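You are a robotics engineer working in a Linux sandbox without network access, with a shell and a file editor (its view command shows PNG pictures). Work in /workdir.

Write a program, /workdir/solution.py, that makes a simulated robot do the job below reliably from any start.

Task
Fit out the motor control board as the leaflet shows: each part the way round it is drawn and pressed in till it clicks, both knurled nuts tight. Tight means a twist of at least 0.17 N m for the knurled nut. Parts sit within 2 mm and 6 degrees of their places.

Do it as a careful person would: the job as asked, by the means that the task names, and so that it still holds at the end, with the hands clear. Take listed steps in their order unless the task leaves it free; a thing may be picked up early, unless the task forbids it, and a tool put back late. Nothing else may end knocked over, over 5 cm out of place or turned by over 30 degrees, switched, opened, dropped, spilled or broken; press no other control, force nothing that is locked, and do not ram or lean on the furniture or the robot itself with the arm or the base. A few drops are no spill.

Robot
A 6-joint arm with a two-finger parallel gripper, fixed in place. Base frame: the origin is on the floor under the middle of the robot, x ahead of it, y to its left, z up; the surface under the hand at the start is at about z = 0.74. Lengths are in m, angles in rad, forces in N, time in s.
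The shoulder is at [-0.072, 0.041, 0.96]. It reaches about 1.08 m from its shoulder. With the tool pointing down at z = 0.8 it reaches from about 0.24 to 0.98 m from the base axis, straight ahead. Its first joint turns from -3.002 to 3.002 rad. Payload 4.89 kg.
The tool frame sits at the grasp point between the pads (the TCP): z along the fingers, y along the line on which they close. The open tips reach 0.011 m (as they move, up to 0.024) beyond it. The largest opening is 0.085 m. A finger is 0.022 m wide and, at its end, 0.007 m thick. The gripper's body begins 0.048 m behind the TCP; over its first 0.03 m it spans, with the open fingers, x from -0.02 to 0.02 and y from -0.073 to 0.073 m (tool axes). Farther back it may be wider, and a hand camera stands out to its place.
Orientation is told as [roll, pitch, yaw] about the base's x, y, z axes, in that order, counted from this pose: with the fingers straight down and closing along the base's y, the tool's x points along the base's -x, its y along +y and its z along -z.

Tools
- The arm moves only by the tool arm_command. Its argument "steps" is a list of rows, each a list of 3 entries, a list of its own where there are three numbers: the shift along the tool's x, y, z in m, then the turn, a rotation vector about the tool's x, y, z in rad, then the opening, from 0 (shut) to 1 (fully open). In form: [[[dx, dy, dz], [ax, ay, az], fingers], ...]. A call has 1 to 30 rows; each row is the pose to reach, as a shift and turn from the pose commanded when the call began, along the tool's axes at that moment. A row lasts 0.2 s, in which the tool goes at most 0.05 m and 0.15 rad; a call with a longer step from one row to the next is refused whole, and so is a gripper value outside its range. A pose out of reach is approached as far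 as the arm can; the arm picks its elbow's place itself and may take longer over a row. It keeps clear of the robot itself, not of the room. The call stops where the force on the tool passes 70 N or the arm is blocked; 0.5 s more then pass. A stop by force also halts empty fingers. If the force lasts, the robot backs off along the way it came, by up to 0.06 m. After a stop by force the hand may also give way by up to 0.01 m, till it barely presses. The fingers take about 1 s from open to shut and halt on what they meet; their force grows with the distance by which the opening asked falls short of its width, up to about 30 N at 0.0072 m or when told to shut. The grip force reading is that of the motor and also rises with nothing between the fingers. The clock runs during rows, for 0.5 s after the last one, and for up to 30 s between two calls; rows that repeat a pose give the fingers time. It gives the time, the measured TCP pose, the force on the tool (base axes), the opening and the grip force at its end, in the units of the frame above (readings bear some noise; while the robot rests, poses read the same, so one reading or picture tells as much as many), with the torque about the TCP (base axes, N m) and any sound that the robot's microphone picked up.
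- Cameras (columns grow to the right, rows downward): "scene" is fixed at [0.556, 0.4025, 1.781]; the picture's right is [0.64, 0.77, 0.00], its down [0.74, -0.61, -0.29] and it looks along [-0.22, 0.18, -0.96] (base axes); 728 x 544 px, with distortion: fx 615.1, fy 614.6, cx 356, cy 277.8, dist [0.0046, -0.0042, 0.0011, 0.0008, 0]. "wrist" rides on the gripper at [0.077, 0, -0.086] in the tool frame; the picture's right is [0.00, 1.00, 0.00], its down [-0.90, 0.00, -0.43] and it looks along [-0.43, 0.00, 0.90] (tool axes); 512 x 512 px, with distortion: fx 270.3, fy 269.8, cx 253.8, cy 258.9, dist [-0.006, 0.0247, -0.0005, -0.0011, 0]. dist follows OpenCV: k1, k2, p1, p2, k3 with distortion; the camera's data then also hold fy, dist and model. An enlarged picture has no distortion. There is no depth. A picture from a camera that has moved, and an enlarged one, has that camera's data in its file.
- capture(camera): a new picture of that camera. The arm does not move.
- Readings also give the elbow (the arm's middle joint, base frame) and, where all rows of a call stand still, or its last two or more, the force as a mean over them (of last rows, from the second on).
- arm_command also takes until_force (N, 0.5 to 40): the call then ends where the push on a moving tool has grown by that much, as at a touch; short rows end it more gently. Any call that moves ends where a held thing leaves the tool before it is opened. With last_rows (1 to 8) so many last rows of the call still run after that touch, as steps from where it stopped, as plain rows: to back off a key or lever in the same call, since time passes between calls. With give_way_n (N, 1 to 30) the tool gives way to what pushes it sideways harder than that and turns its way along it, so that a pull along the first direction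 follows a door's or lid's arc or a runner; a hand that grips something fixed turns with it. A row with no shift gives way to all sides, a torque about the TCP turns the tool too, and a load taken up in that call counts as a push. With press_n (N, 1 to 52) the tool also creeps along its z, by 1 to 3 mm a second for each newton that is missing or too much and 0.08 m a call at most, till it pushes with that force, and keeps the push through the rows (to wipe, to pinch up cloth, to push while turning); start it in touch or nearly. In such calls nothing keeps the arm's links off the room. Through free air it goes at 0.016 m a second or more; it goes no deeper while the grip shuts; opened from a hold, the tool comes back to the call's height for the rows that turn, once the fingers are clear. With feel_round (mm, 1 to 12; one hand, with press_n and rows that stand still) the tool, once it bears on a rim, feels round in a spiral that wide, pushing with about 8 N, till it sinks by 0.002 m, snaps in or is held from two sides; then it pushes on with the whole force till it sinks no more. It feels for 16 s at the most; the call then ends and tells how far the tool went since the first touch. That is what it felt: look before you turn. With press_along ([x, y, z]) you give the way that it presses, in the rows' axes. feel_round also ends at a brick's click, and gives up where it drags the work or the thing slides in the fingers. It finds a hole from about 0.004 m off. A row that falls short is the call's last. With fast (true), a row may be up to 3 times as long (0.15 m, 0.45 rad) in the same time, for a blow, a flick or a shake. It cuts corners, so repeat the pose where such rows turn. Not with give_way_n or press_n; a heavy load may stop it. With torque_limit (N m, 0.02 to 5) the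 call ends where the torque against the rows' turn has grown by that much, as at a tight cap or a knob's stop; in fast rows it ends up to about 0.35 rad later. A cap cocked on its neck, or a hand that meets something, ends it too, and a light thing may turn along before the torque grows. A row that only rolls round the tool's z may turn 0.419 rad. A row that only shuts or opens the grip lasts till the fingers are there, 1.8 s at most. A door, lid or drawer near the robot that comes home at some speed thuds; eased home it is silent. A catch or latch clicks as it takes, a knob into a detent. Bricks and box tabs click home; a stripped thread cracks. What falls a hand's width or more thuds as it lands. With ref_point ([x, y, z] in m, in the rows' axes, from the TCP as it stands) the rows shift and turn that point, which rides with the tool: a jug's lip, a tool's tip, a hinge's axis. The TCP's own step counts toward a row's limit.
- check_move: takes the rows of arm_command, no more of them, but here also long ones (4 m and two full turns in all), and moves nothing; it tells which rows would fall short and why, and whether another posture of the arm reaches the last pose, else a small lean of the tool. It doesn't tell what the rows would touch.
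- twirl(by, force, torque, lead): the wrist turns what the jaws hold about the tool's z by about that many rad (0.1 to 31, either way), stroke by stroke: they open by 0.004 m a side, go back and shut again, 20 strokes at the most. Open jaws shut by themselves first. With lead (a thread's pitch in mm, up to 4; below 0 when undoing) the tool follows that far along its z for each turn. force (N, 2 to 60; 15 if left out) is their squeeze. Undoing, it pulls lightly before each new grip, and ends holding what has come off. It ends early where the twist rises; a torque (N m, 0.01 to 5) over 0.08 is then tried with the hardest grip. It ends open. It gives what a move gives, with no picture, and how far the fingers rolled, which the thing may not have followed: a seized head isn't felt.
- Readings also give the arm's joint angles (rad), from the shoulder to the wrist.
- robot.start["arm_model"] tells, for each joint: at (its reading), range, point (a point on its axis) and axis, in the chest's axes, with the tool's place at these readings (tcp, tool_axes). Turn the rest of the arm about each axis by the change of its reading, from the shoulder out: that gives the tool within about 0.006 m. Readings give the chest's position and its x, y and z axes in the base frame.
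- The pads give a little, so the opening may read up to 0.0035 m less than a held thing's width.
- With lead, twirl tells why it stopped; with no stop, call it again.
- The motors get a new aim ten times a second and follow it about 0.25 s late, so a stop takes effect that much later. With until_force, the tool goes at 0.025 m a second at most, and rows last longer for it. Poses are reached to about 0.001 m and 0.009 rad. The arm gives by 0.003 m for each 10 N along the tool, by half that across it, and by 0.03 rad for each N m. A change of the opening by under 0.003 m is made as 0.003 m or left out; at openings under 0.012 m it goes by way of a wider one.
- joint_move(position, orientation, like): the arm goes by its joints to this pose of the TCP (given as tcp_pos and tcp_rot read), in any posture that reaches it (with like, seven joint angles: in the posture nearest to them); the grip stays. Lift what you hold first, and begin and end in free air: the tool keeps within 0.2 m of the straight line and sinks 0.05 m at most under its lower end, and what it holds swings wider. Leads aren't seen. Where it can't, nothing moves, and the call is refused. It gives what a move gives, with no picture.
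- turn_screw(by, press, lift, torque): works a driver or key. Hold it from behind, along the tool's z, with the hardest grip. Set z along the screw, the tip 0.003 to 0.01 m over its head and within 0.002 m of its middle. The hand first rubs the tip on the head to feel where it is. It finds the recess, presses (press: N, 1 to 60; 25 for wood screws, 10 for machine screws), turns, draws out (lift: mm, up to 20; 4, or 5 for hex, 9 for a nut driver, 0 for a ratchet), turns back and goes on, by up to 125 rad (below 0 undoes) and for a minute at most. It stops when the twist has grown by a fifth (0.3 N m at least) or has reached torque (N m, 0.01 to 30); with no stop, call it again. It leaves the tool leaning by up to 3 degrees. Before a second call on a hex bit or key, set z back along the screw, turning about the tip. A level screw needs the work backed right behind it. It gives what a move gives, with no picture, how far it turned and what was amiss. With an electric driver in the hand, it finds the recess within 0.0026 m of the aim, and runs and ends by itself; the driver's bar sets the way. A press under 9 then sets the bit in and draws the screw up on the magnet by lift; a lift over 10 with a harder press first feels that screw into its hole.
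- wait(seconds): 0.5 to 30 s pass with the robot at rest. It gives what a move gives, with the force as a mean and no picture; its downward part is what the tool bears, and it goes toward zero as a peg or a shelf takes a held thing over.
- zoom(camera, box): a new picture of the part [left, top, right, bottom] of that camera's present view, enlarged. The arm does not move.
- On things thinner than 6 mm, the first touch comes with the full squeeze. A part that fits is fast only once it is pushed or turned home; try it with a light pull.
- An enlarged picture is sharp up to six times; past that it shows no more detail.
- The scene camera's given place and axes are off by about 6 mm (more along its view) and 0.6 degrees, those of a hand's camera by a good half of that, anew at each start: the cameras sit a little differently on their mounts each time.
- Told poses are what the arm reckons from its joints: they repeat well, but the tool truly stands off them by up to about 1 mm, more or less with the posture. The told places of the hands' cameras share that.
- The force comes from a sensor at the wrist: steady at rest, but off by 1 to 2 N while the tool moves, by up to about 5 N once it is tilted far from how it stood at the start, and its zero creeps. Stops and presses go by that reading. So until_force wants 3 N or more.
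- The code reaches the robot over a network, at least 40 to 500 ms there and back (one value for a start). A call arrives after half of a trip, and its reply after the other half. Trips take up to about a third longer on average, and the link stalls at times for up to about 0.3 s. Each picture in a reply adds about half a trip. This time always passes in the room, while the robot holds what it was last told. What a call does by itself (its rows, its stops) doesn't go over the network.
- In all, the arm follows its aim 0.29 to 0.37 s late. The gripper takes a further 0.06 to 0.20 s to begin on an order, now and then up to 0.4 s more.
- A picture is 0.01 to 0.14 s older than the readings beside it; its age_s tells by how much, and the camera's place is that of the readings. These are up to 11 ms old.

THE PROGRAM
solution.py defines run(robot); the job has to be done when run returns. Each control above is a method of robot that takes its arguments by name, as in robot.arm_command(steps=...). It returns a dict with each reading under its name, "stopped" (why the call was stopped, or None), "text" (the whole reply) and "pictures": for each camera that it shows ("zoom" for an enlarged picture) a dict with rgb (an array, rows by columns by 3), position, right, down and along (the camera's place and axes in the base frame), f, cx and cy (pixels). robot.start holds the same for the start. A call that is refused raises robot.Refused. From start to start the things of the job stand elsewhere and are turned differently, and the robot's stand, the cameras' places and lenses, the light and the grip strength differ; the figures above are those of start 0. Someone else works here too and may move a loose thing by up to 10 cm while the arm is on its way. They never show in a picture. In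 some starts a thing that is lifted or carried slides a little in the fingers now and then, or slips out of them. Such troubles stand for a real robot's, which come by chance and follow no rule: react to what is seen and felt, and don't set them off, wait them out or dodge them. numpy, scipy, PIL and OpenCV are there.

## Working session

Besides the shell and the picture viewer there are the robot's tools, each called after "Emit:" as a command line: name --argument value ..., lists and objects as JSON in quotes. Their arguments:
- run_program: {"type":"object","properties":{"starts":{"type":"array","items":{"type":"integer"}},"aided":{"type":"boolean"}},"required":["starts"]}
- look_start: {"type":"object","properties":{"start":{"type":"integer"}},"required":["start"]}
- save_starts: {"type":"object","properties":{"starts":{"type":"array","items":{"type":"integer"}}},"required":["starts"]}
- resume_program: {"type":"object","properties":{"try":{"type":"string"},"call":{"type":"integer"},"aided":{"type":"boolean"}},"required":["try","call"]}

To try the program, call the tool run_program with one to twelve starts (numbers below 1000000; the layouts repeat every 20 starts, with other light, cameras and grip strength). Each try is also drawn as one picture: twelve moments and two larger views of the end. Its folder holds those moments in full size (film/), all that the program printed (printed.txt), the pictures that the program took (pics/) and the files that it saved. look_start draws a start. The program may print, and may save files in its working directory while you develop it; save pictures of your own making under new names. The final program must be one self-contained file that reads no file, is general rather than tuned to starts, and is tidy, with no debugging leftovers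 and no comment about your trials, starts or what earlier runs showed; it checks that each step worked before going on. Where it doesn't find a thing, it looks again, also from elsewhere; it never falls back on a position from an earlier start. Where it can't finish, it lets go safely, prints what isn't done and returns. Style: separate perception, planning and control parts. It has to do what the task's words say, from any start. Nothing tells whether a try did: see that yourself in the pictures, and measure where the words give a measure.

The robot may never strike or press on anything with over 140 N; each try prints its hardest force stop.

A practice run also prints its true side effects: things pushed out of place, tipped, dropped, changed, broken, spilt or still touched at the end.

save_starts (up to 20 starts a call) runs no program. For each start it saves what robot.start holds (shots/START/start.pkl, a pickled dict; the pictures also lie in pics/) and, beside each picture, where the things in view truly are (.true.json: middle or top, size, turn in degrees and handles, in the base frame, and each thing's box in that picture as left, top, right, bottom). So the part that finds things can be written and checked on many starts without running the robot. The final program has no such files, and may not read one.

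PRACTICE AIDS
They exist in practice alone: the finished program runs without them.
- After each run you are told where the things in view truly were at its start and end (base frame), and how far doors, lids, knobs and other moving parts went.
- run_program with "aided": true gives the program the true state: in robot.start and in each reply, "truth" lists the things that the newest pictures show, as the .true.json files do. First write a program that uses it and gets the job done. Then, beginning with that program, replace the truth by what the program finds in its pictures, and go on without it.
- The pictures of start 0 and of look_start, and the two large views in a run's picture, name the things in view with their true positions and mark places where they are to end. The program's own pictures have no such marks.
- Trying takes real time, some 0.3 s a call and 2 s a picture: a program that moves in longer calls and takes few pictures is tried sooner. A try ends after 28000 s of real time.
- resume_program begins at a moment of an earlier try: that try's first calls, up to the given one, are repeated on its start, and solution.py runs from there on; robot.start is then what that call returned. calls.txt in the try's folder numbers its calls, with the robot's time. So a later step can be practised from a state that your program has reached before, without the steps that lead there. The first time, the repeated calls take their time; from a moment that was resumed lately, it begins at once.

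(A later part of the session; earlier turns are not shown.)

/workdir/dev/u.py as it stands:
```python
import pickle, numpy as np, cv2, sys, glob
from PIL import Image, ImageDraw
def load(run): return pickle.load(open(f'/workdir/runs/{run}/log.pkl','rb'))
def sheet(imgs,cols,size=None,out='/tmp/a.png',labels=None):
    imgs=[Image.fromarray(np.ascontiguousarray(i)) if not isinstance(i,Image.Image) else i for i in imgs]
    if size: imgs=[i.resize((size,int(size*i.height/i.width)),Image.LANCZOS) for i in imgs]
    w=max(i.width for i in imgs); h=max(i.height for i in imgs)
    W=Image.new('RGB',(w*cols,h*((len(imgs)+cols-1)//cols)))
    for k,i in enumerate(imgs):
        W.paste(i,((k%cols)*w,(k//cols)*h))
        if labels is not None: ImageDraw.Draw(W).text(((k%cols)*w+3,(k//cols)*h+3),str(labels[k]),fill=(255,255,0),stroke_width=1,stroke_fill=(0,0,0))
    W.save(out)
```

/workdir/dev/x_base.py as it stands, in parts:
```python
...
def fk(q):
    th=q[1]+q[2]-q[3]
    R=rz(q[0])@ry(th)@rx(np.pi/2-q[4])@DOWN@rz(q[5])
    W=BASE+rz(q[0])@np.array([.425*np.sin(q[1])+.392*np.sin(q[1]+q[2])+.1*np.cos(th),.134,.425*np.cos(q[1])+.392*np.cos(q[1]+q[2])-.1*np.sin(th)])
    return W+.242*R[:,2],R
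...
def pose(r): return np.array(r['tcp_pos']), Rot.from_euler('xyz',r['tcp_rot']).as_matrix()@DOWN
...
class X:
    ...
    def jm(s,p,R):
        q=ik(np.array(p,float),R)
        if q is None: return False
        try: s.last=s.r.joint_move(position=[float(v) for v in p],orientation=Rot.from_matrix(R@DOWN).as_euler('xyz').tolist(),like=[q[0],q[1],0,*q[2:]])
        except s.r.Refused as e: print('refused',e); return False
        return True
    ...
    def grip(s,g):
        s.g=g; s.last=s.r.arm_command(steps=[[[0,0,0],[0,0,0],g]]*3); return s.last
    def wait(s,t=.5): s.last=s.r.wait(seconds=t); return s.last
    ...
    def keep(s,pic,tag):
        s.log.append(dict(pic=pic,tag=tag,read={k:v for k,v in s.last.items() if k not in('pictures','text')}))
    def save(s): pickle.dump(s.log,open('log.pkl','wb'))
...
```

View /tmp/a.png

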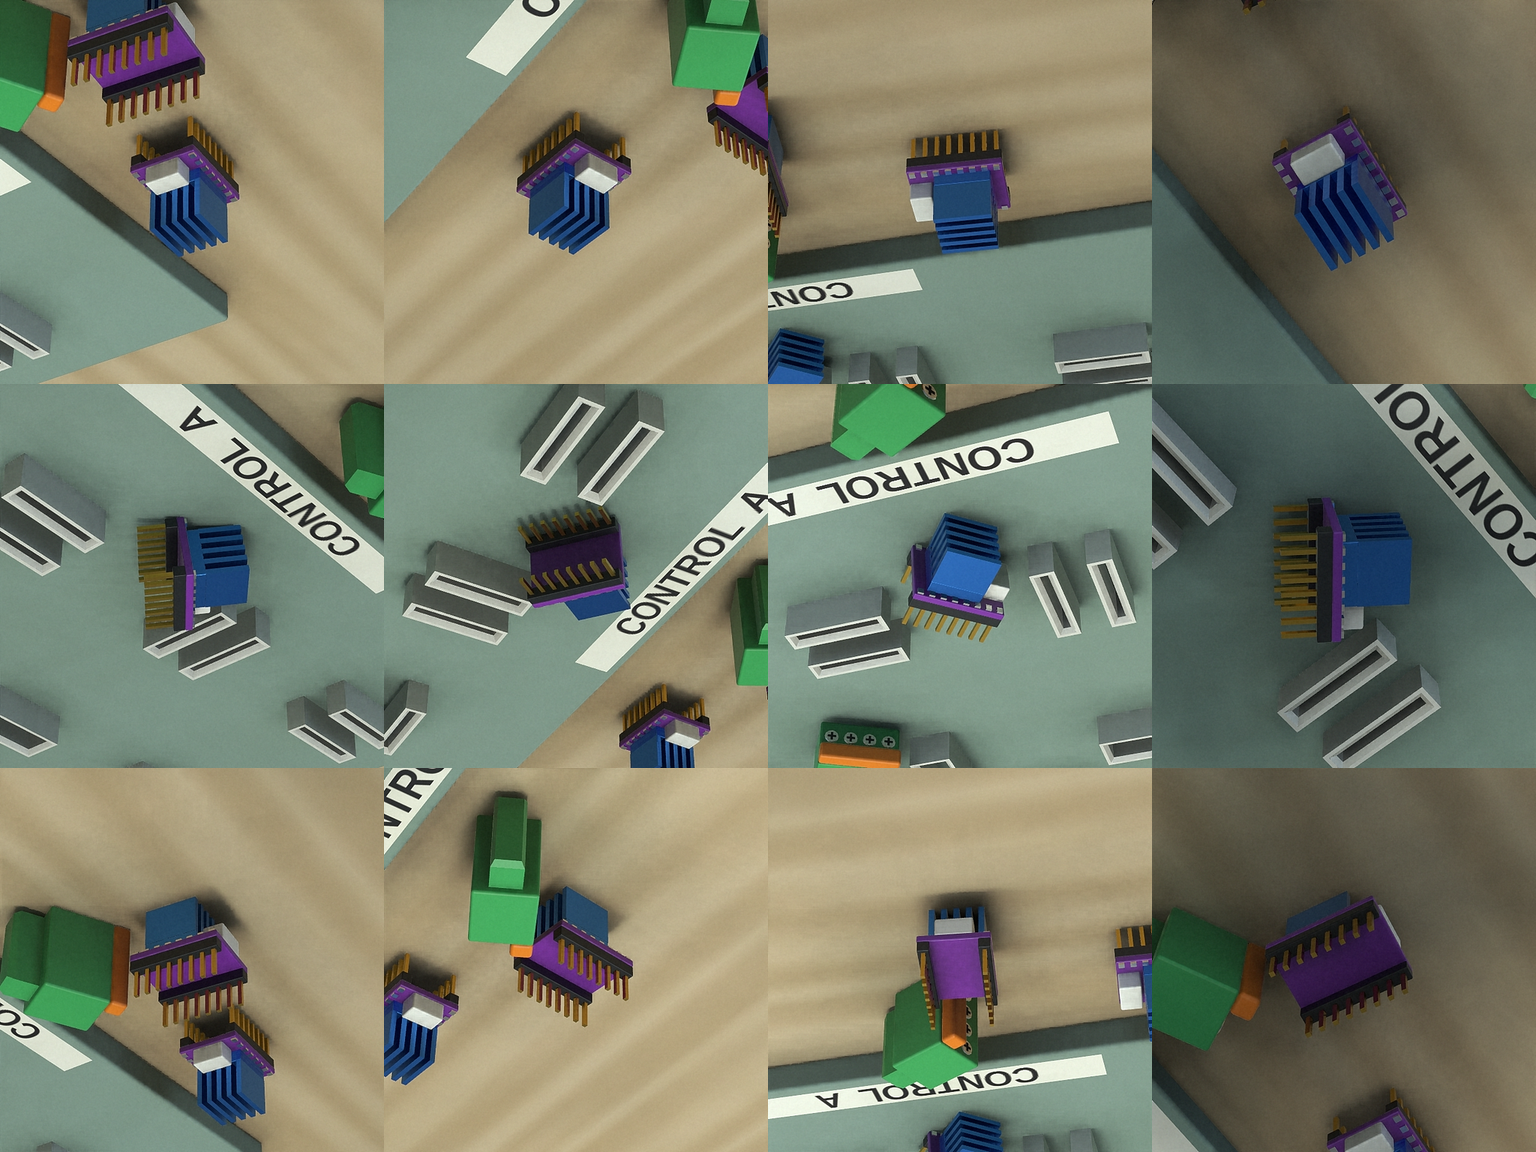

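View /tmp/b.png

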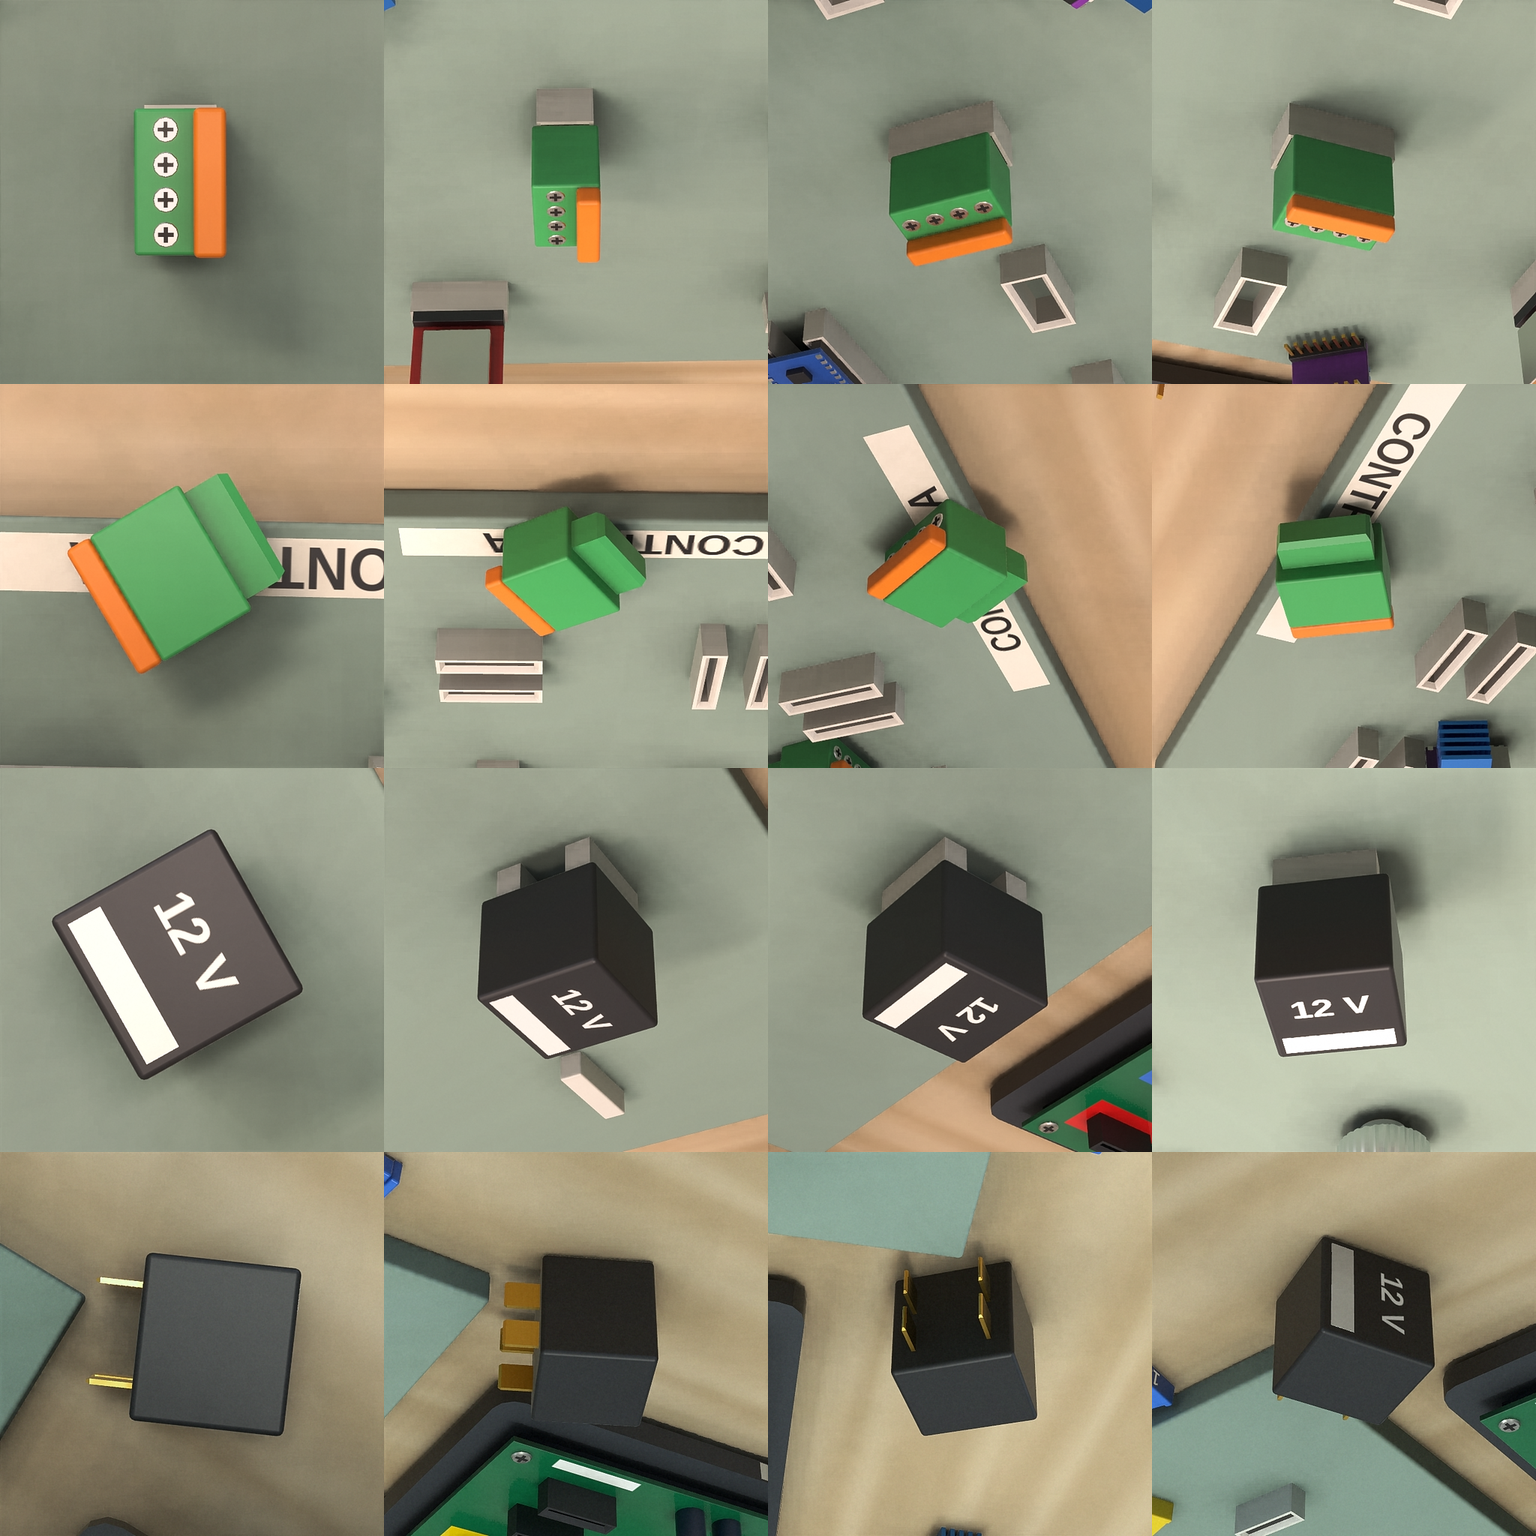

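```bash
cd /workdir/dev; python3 -c "
from u import *
A=load('006_start6');B=load('006_start9');C=load('006_start11')
sheet([A[i]['pic']['rgb'] for i in (35,36,37,38,48,49,50,51)]+[B[i]['pic']['rgb'] for i in (43,44,50,51)]+[A[i]['pic']['rgb'] for i in (4,5,6)]+[C[4]['pic']['rgb']],4,384)
sheet([B[i]['pic']['rgb'] for i in (57,61,65,69,64,70)],3,450,out='/tmp/b.png')
print([B[i]['read']['finger_gap'] for i in range(57,71,2)])
"
```

```text
[0.0851, 0.0513, 0.0385, 0.0253, 0.0172, 0.0084, 0.0]
```

View /tmp/a.png

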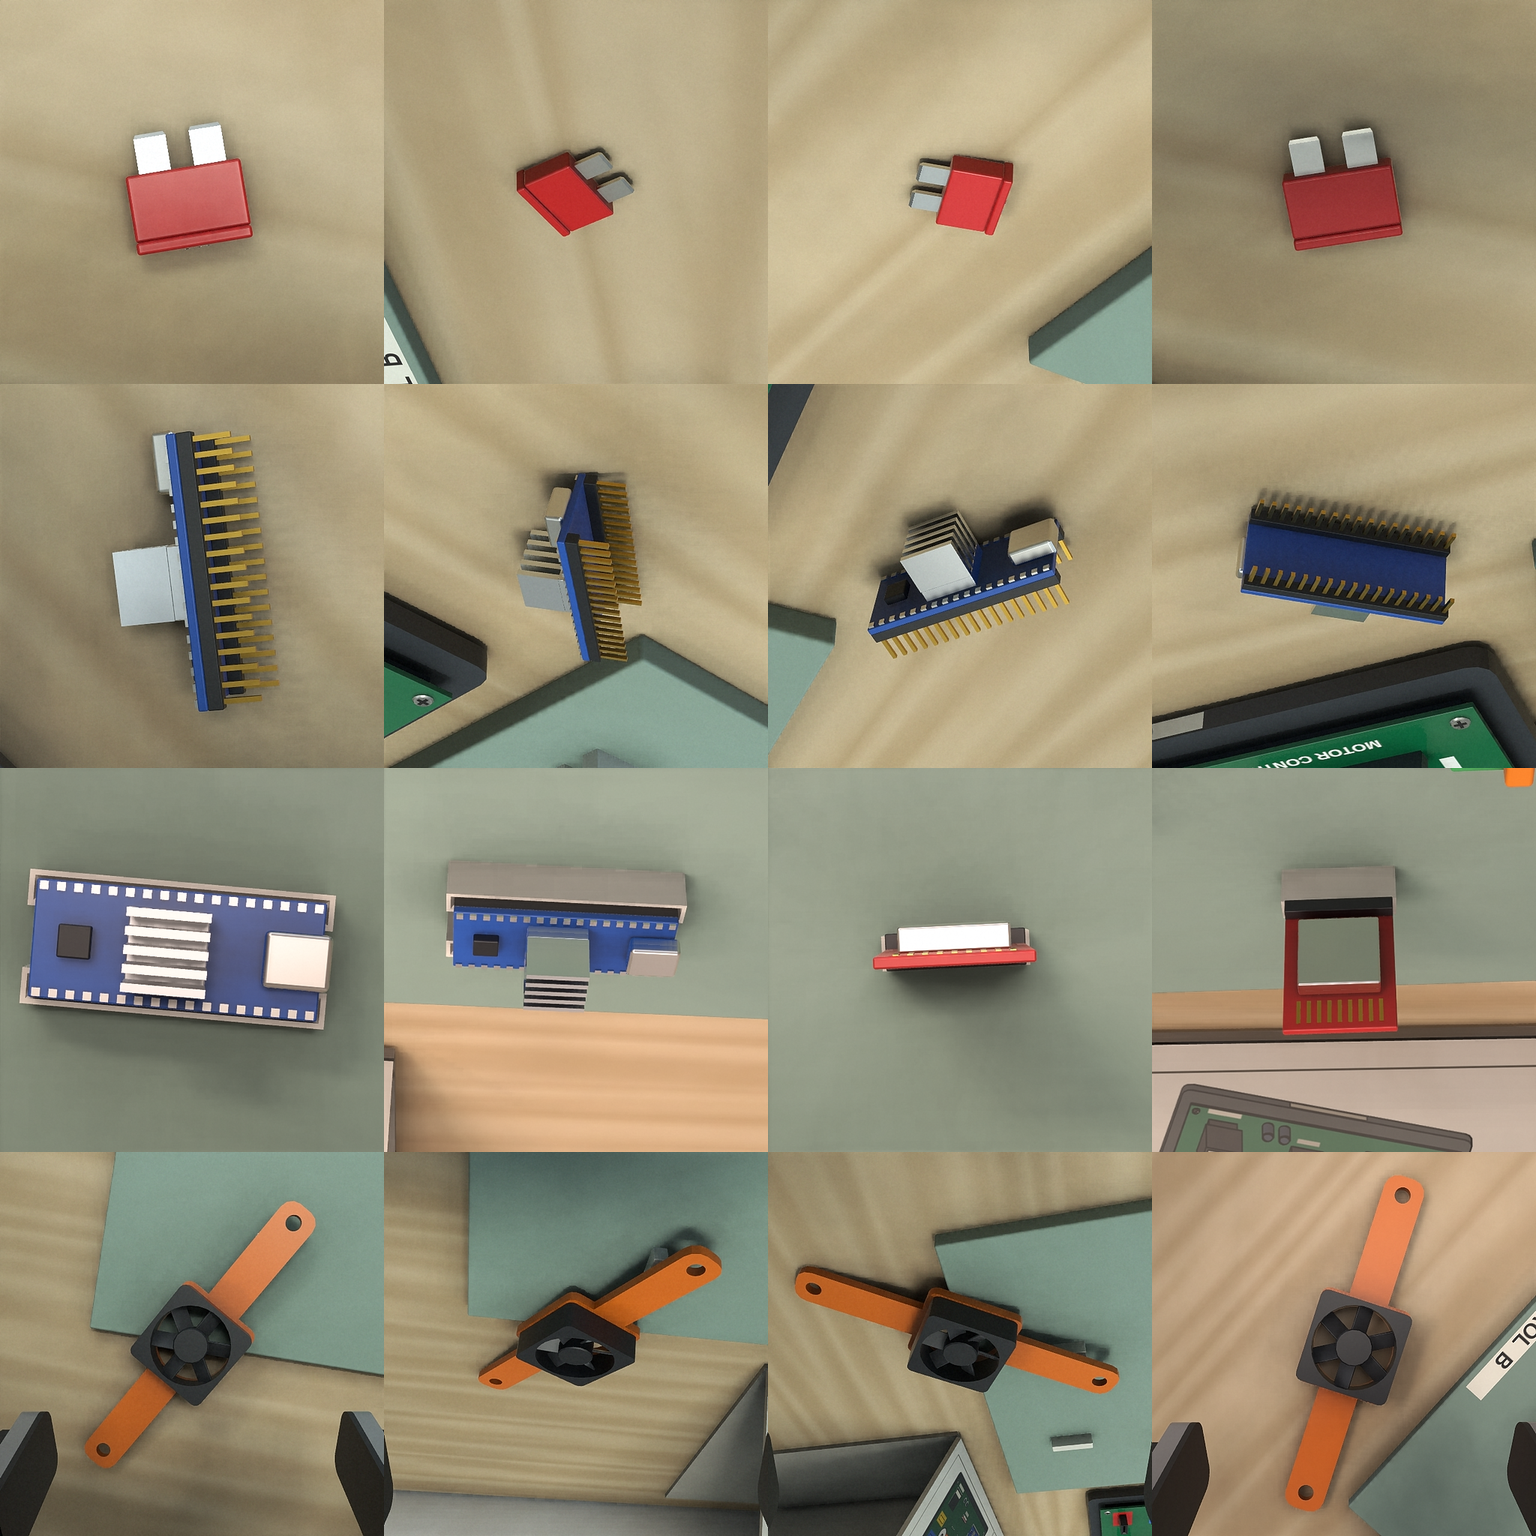

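View /tmp/b.png

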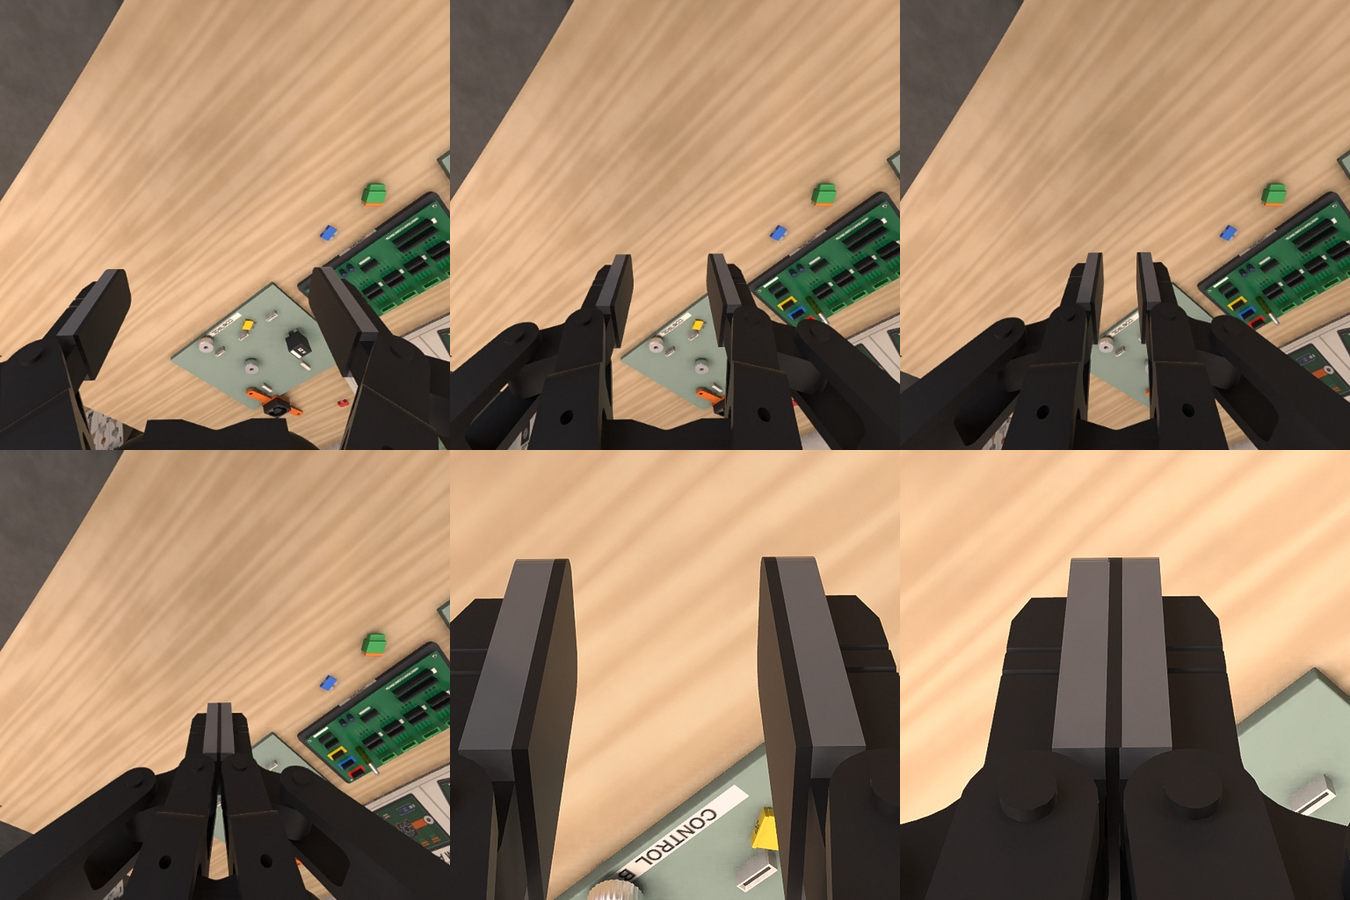

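```bash
cd /workdir/dev; cat >> u.py <<'E'
def proj(pic,P):
    d=np.asarray(P)-pic['position']; z=d@pic['along']; x=d@pic['right']/z; y=d@pic['down']/z
    if 'dist' in pic:
        k1,k2,p1,p2,_=pic['dist']; r=x*x+y*y; s=1+k1*r+k2*r*r
        x,y=x*s+2*p1*x*y+p2*(r+2*x*x),y*s+p1*(r+2*y*y)+2*p2*x*y
    return np.stack([pic['f']*x+pic['cx'],pic.get('fy',pic['f'])*y+pic['cy']],-1)
def ortho(pic,c,ex,ey,w,h,res):
    u=(np.arange(int(w/res))+.5)*res-w/2; v=h/2-(np.arange(int(h/res))+.5)*res
    P=np.array(c)+u[None,:,None]*np.array(ex)+v[:,None,None]*np.array(ey)
    m=proj(pic,P).astype(np.float32)
    return cv2.remap(pic['rgb'],m[...,0],m[...,1],cv2.INTER_CUBIC)
def truth(i):
    import json
    th={}
    for c in ('scene','wrist'):
        for t in json.load(open(f'/workdir/shots/{i}/pics/000_{c}.true.json'))['things']: th[(t['name'],tuple(t['centre']))]=t
    return list(th.values())
def start(i): return pickle.load(open(f'/workdir/shots/{i}/start.pkl','rb'))
E
python3 -c "
from u import *
im=[]
for i in range(20):
    s=start(i); T=truth(i); b=[t for t in T if 'chassis' in t['name']][0]; r=[t for t in T if 'radio' in t['name']][0]
    a=np.radians(r['yaw']); im.append(ortho(s['pictures']['scene'],[*b['centre'][:2],.748],[np.cos(a),np.sin(a),0],[-np.sin(a),np.cos(a),0],1.15,.72,.00225))
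sheet(im[:12],3,labels=range(12)); sheet(im[12:],3,labels=range(12,20),out='/tmp/b.png')
"
```

```text
(no output)
```

View /tmp/a.png

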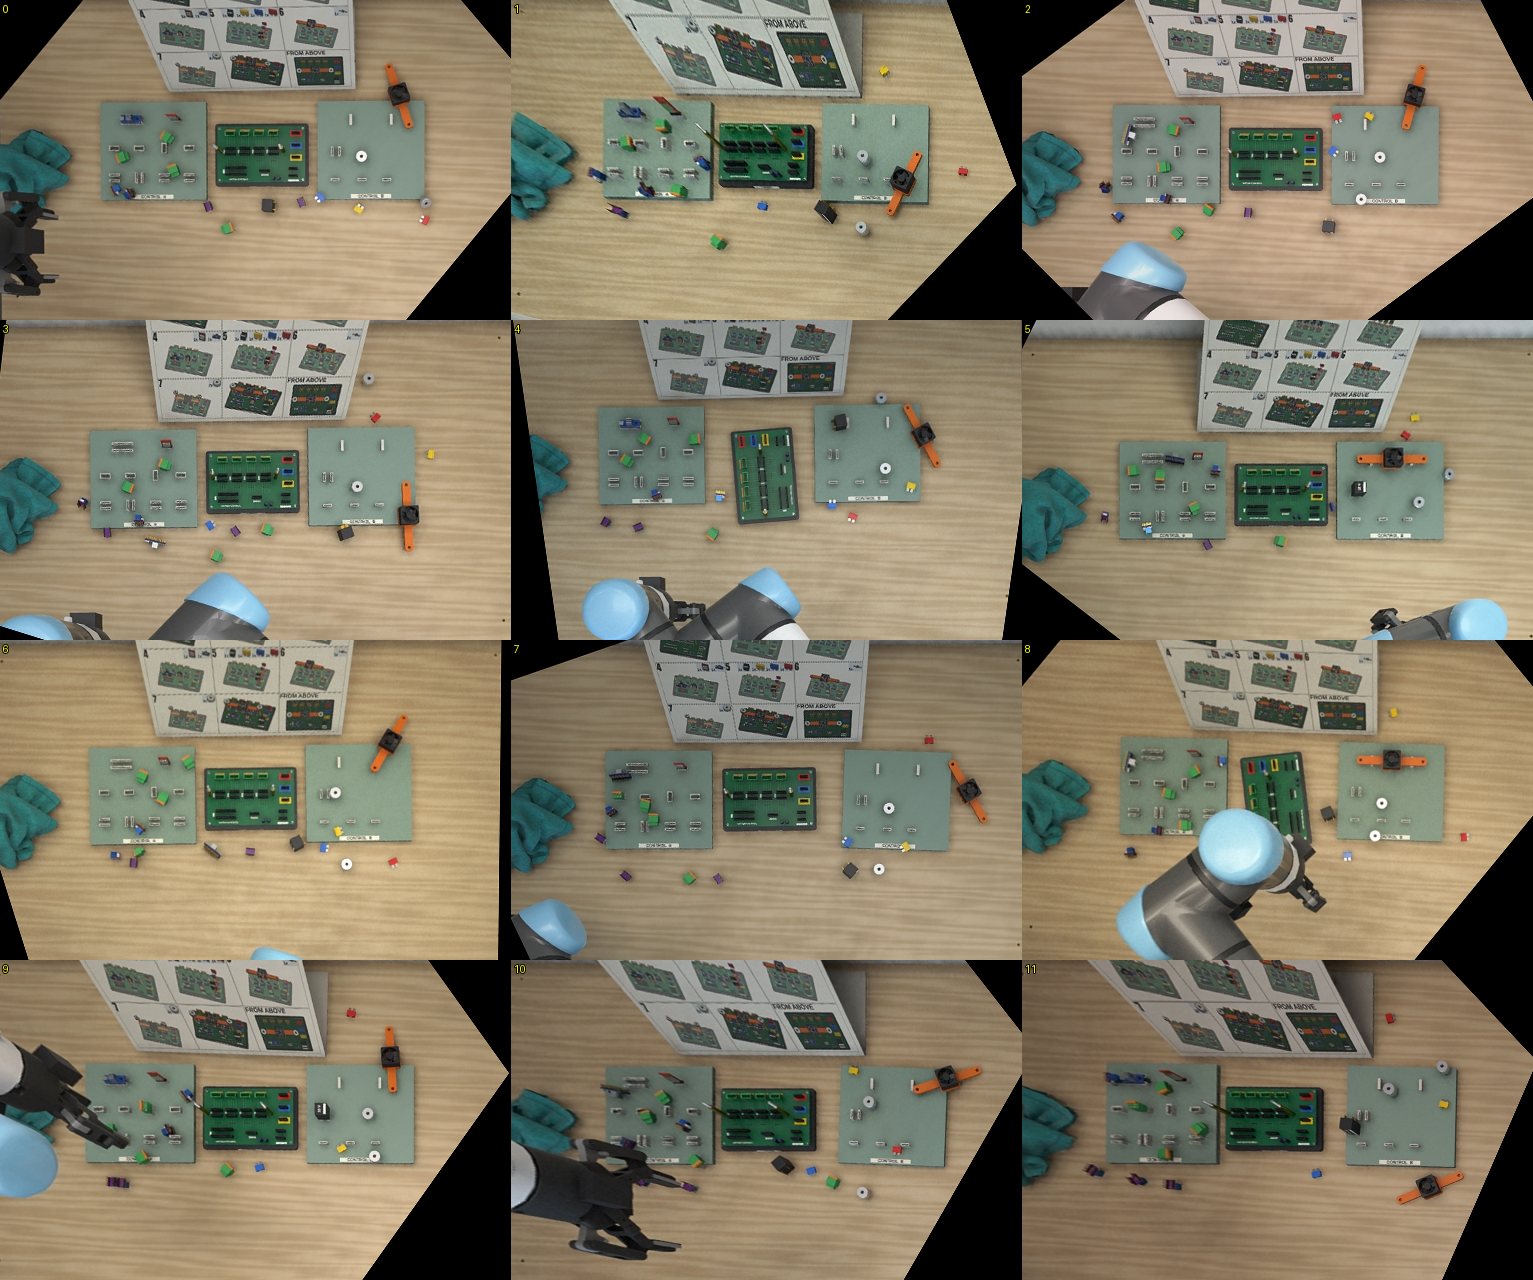

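View /tmp/b.png

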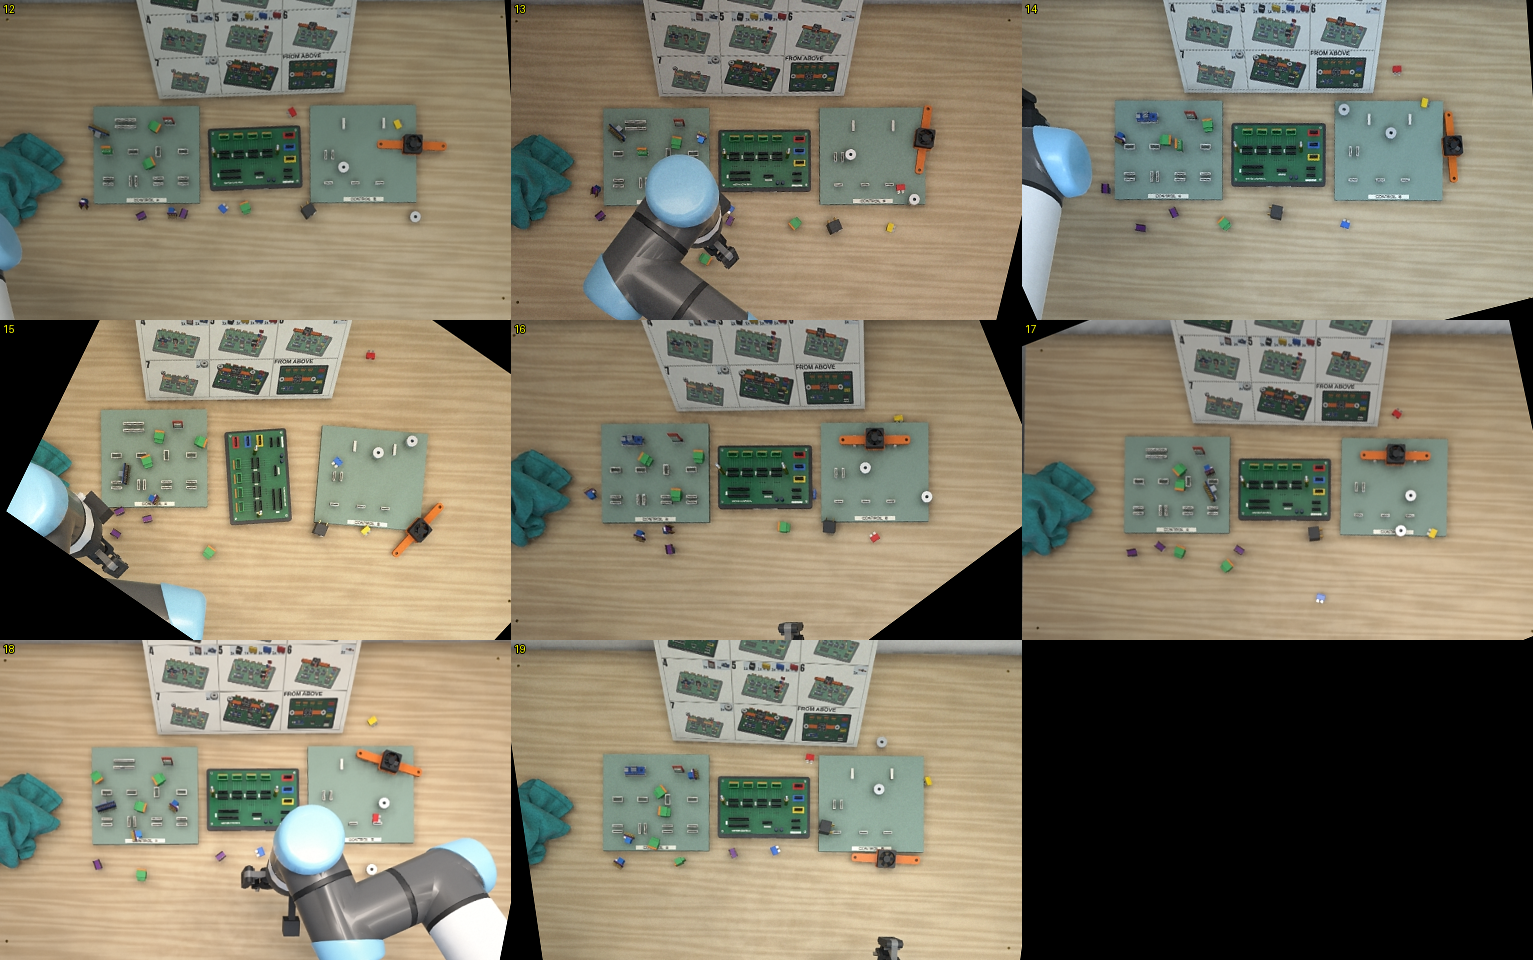

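```bash
cd /workdir/dev; cat > x3.py <<'E'
def run(robot):
    x=X(robot); sc=robot.start['pictures']['scene']
    P=np.array([0.50,0.05,0.98])
    def sshot(C,rad,tag):
        u=proj(sc,C)[0]; h=max(46,rad*sc['f']/((C-sc['position'])@sc['along']))
        x.keep(robot.zoom(camera='scene',box=[int(max(0,u[0]-h)),int(max(0,u[1]-h)),int(u[0]+h),int(u[1]+h)])['pictures']['zoom'],tag)
    v=P+[0,0,.06]-sc['position']; v/=np.linalg.norm(v)
    z=np.array([0,0,-1.]); z=z-v*(z@v); z/=np.linalg.norm(z)
    for name,xa in (('front',v),('side',np.cross(v,z)),('side2',-np.cross(v,z))):
        R=np.c_[xa,np.cross(z,xa),z]
        if not x.jm(P,R): print('no',name); continue
        for g in (1,.3):
            x.grip(g); x.wait(1)
            sshot(P-.08*z,.13,name); sshot(P-.005*z,.04,name+'z')
    x.save()
E
cat x_base.py x3.py > ../solution.py
```

```text
(no output)
```

Emit:
run_program --starts '[1]'

```text
start 1: the program ran to its end; ended at 40 s after 27 calls; force stops 0; side effects: none; picture: runs/007_start1/film.png
truly, at the start (base frame, m): control board chassis middle [0.638, 0.335, 0.771], turned -90.0 degrees; fan bridge middle [0.577, 0.022, 0.756], turned -25.0 degrees; motor driver middle [0.503, 0.659, 0.751], turned -104.0 degrees; terminal block middle [0.547, 0.519, 0.754], turned -101.0 degrees; motor driver middle [0.579, 0.702, 0.754], turned -10.0 degrees; terminal block middle [0.69, 0.556, 0.754], turned -84.0 degrees; motor driver middle [0.61, 0.467, 0.756], turned -66.0 degrees; terminal block middle [0.65, 0.634, 0.754], turned 7.0 degrees; motor driver middle [0.547, 0.591, 0.756], turned -151.0 degrees; terminal block middle [0.44, 0.441, 0.746], turned 54.0 degrees; flat fuse middle [0.617, -0.108, 0.742], turned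 -97.0 degrees; flat fuse middle [0.529, 0.345, 0.742], turned -101.0 degrees; flat fuse middle [0.836, 0.072, 0.742], turned 127.0 degrees; relay middle [0.51, 0.192, 0.753], turned -29.0 degrees; processor card middle [0.716, 0.626, 0.761], turned -90.0 degrees; radio card middle [0.715, 0.525, 0.768], turned -90.0 degrees
truly, at the end (base frame, m): control board chassis middle [0.638, 0.335, 0.771], turned -90.0 degrees; fan bridge middle [0.577, 0.022, 0.756], turned -25.0 degrees; motor driver middle [0.503, 0.659, 0.751], turned -104.0 degrees; terminal block middle [0.547, 0.519, 0.754], turned -101.0 degrees; motor driver middle [0.579, 0.702, 0.754], turned -10.0 degrees; terminal block middle [0.69, 0.556, 0.754], turned -84.0 degrees; motor driver middle [0.61, 0.467, 0.756], turned -66.0 degrees; terminal block middle [0.65, 0.634, 0.754], turned 7.0 degrees; motor driver middle [0.547, 0.591, 0.756], turned -151.0 degrees; terminal block middle [0.44, 0.441, 0.746], turned 54.0 degrees; flat fuse middle [0.617, -0.108, 0.742], turned -97.0 degrees; flat fuse middle [0.529, 0.345, 0.742], turned -101.0 degrees; flat fuse middle [0.836, 0.072, 0.742], turned 127.0 degrees; relay middle [0.51, 0.192, 0.753], turned -29.0 degrees; processor card middle [0.716, 0.626, 0.761], turned -90.0 degrees; radio card middle [0.715, 0.525, 0.768], turned -90.0 degrees
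```

```bash
cd /workdir/dev; cat >> u.py <<'E'
def grid(img,w,h,res,step,c=(0,0),lab=2):
    im=Image.fromarray(img); d=ImageDraw.Draw(im,'RGBA')
    for k in range(int(np.ceil((c[0]-w/2)/step)),int((c[0]+w/2)/step)+1):
        u=(k*step-c[0]+w/2)/res-.5; d.line([(u,0),(u,im.height)],fill=(255,255,255,110 if k%lab==0 else 45))
        if k%lab==0: d.text((u+2,0),f'{k*step*1000:.0f}',fill=(255,255,0),stroke_width=1,stroke_fill=(0,0,0))
    for k in range(int(np.ceil((c[1]-h/2)/step)),int((c[1]+h/2)/step)+1):
        u=(c[1]+h/2-k*step)/res-.5; d.line([(0,u),(im.width,u)],fill=(255,255,255,110 if k%lab==0 else 45))
        if k%lab==0: d.text((0,u),f'{k*step*1000:.0f}',fill=(255,255,0),stroke_width=1,stroke_fill=(0,0,0))
    return np.array(im)
def gam(im,g=.55): return (255*(im/255.)**g).astype(np.uint8)
E
python3 -c "
from u import *
from x_base import pose
L=load(sorted(glob.glob('/workdir/runs/*_start1'))[-1].split('/')[-1])
print([l['tag'] for l in L])
im=[]
for i in (2,6):
    p,R=pose(L[i]['read']); ex=R[:,1] if i<4 else R[:,0]
    im.append(grid(gam(ortho(L[i]['pic'],p-.085*R[:,2],ex,-R[:,2],.26,.26,.00036)),.26,.26,.00036,.01,(0,.085)))
for i in (3,7):
    p,R=pose(L[i]['read']); ex=R[:,1] if i<4 else R[:,0]
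    im.append(grid(gam(ortho(L[i]['pic'],p-.005*R[:,2],ex,-R[:,2],.11,.08,.000153)),.11,.08,.000153,.005,(0,.005)))
sheet(im,2); Image.open('/tmp/a.png').crop((0,0,1444,1250)).save('/tmp/a.png')
"
```

```text
['front', 'frontz', 'front', 'frontz', 'side', 'sidez', 'side', 'sidez', 'side2', 'side2z', 'side2', 'side2z']
```

View /tmp/a.png

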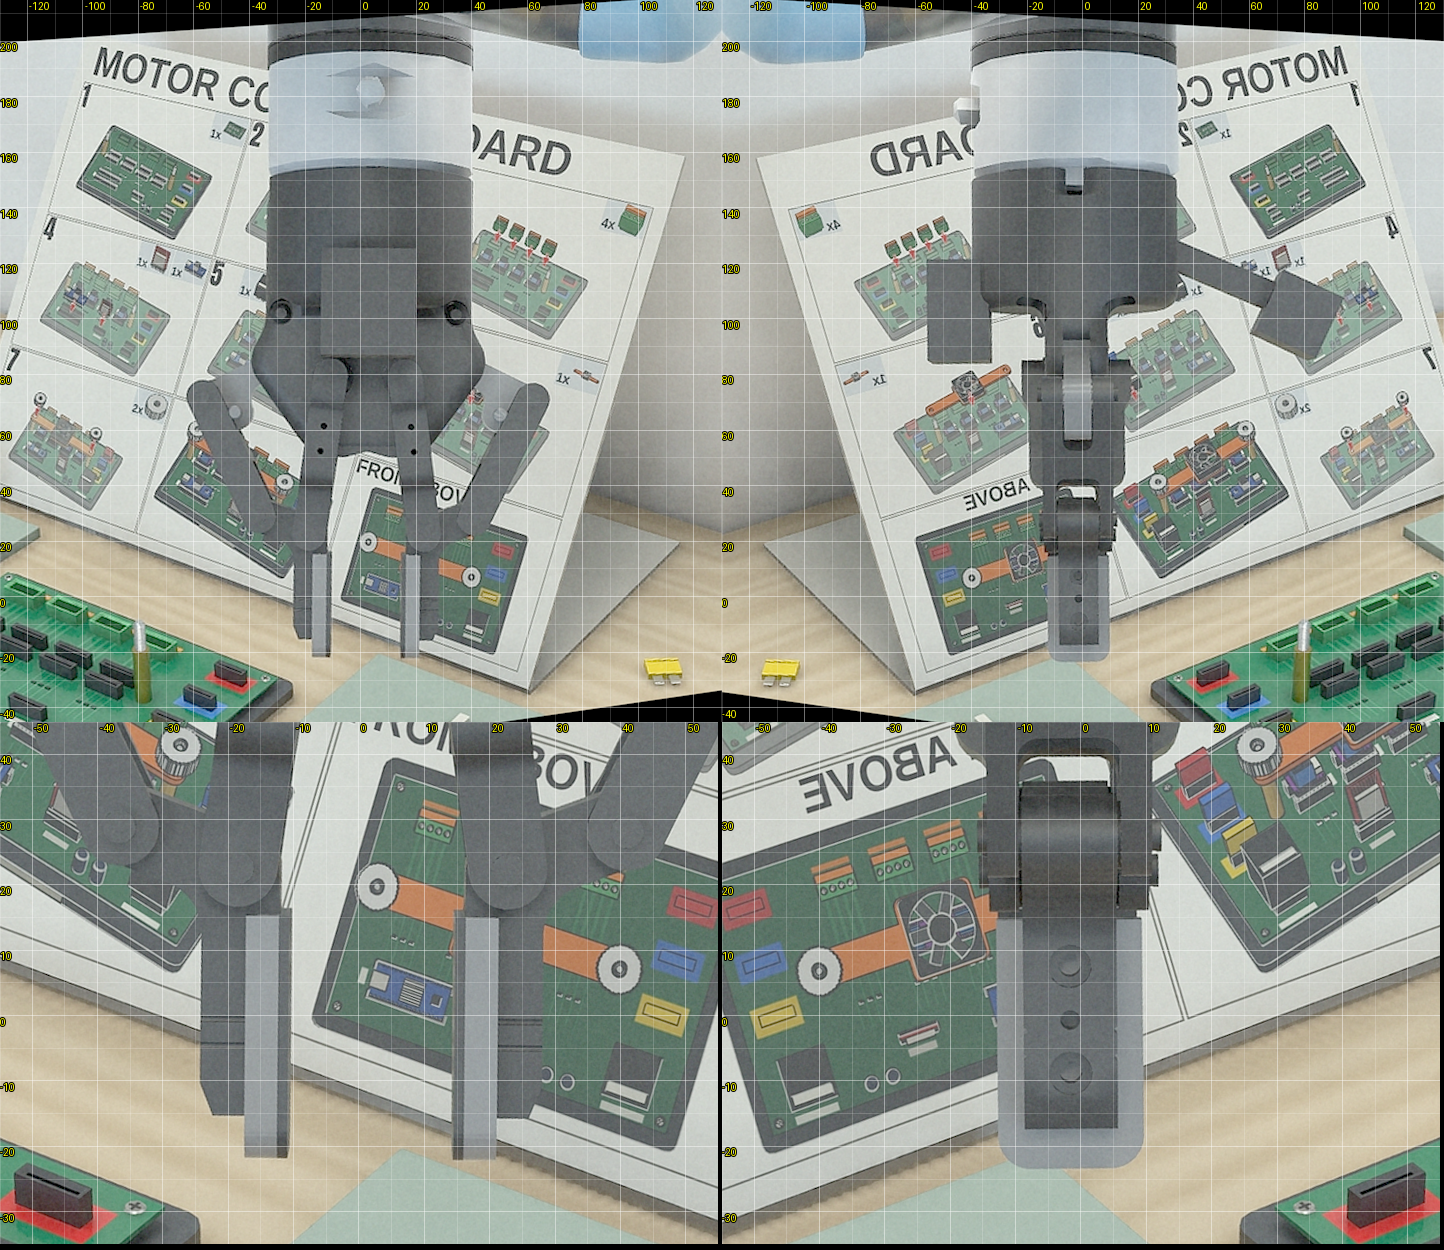

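```bash
cd /workdir/dev; python3 -c "
from u import *
from x_base import *
np.set_printoptions(precision=3,suppress=True,linewidth=150)
for run in ('006_start6','006_start9','005_start0'):
    L=load(run); A=[]
    for l in L:
        p,R=pose(l['read']); c=l['pic']; C=np.c_[c['right'],c['down'],c['along']]
        q=np.delete(l['read']['joint angles'],2); pf,Rf=fk(q)
        A.append(np.r_[1e3*R.T@(c['position']-p),1e3*Rot.from_matrix(R.T@C@np.array([[0,-.9031,-.4294],[1,0,0],[0,-.4294,.9031]]).T).as_rotvec(),1e3*(pf-p)])
    A=np.array(A); print(run,A.mean(0),A.std(0))
L=load('005_start0')
for l in L[:7]: print(l['pic']['position']*1e3,l['pic']['along']*1e3,l['pic']['right']*1e3,l['read']['tcp_pos'],l['pic']['f'],l['pic']['cx'])
L=load('006_start9')
for l in L[57::2]: print(l['pic']['position']*1e3,l['pic']['along']*1e3,l['pic']['right']*1e3,l['read']['tcp_pos'],l['read']['tcp_rot'])
im=[]
L=load('005_start1'); a=-np.pi/2
for i in (0,):
    im.append(grid(gam(ortho(L[i]['pic'],[.638,.335,.752],[np.cos(a),np.sin(a),0],[-np.sin(a),np.cos(a),0],.23,.16,.00016),.7),.23,.16,.00016,.005))
sheet(im,1)
"
```

```text
006_start6 [ 76.454  -0.43  -87.004  -0.443  -1.851   0.661  -0.059   0.063  -0.099] [0.618 0.409 0.264 1.575 1.057 0.661 0.404 0.329 0.426]
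006_start9 [ 76.514  -0.222 -86.825   0.83   -1.435   0.213   0.005  -0.091   0.245] [0.445 0.328 0.18  0.771 1.181 0.635 0.354 0.431 0.38 ]
005_start0 [ 76.902   0.316 -86.88    0.125  -1.604   0.225   0.33   -0.155   0.609] [0.486 0.425 0.11  0.565 0.473 0.78  0.316 0.11  0.221]
[ 298.3  653.  1023.3] [  61.1  133.2 -989.2] [-908.4  418.3    0.2] [0.319, 0.6967, 0.9175] 533.3 258.1
[ 298.4  653.  1023.3] [  61.1  133.2 -989.2] [-908.4  418.3    0.1] [0.319, 0.6967, 0.9175] 1568.3 -18.5
[ 298.4  653.  1023.3] [  61.1  133.1 -989.2] [-908.4  418.3    0.1] [0.319, 0.6967, 0.9175] 1604.8 -167.6
[ 298.4  653.  1023.3] [  61.1  133.1 -989.2] [-908.4  418.3    0.1] [0.319, 0.6967, 0.9175] 1587.0 333.8
[ 298.4  653.  1023.3] [  61.1  133.1 -989.2] [-908.4  418.3    0.1] [0.319, 0.6967, 0.9175] 1604.8 183.1
[ 298.4  653.  1023.3] [  61.1  133.2 -989.2] [-908.4  418.3    0.2] [0.319, 0.6967, 0.9175] 1606.2 682.1
[ 298.4  653.  1023.3] [  61.1  133.2 -989.2] [-908.4  418.3    0.2] [0.319, 0.6967, 0.9175] 1604.8 527.6
[ 424.3  100.1 1037. ] [ 428.4   -2.4 -903.6] [  -1.5 1000.    -3.4] [0.5001, 0.1002, 0.9498] [-0.002, 0.004, 0.002]
[ 424.3  100.1 1037. ] [ 428.4   -2.4 -903.6] [  -1.5 1000.    -3.4] [0.5002, 0.1002, 0.9498] [-0.002, 0.004, 0.002]
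[ 424.3  100.2 1037. ] [ 428.4   -2.4 -903.6] [  -1.5 1000.    -3.3] [0.5002, 0.1002, 0.9498] [-0.002, 0.004, 0.002]
[ 424.3  100.1 1037. ] [ 428.4   -2.4 -903.6] [  -1.5 1000.    -3.3] [0.5002, 0.1002, 0.9498] [-0.002, 0.004, 0.002]
[ 424.3  100.1 1037. ] [ 428.4   -2.4 -903.6] [  -1.5 1000.    -3.4] [0.5002, 0.1002, 0.9498] [-0.002, 0.004, 0.002]
[ 424.3  100.1 1037. ] [ 428.4   -2.4 -903.6] [  -1.5 1000.    -3.4] [0.5001, 0.1002, 0.9498] [-0.002, 0.004, 0.002]
[ 424.3  100.2 1037. ] [ 428.4   -2.4 -903.6] [  -1.5 1000.    -3.4] [0.5002, 0.1002, 0.9498] [-0.002, 0.004, 0.002]
```

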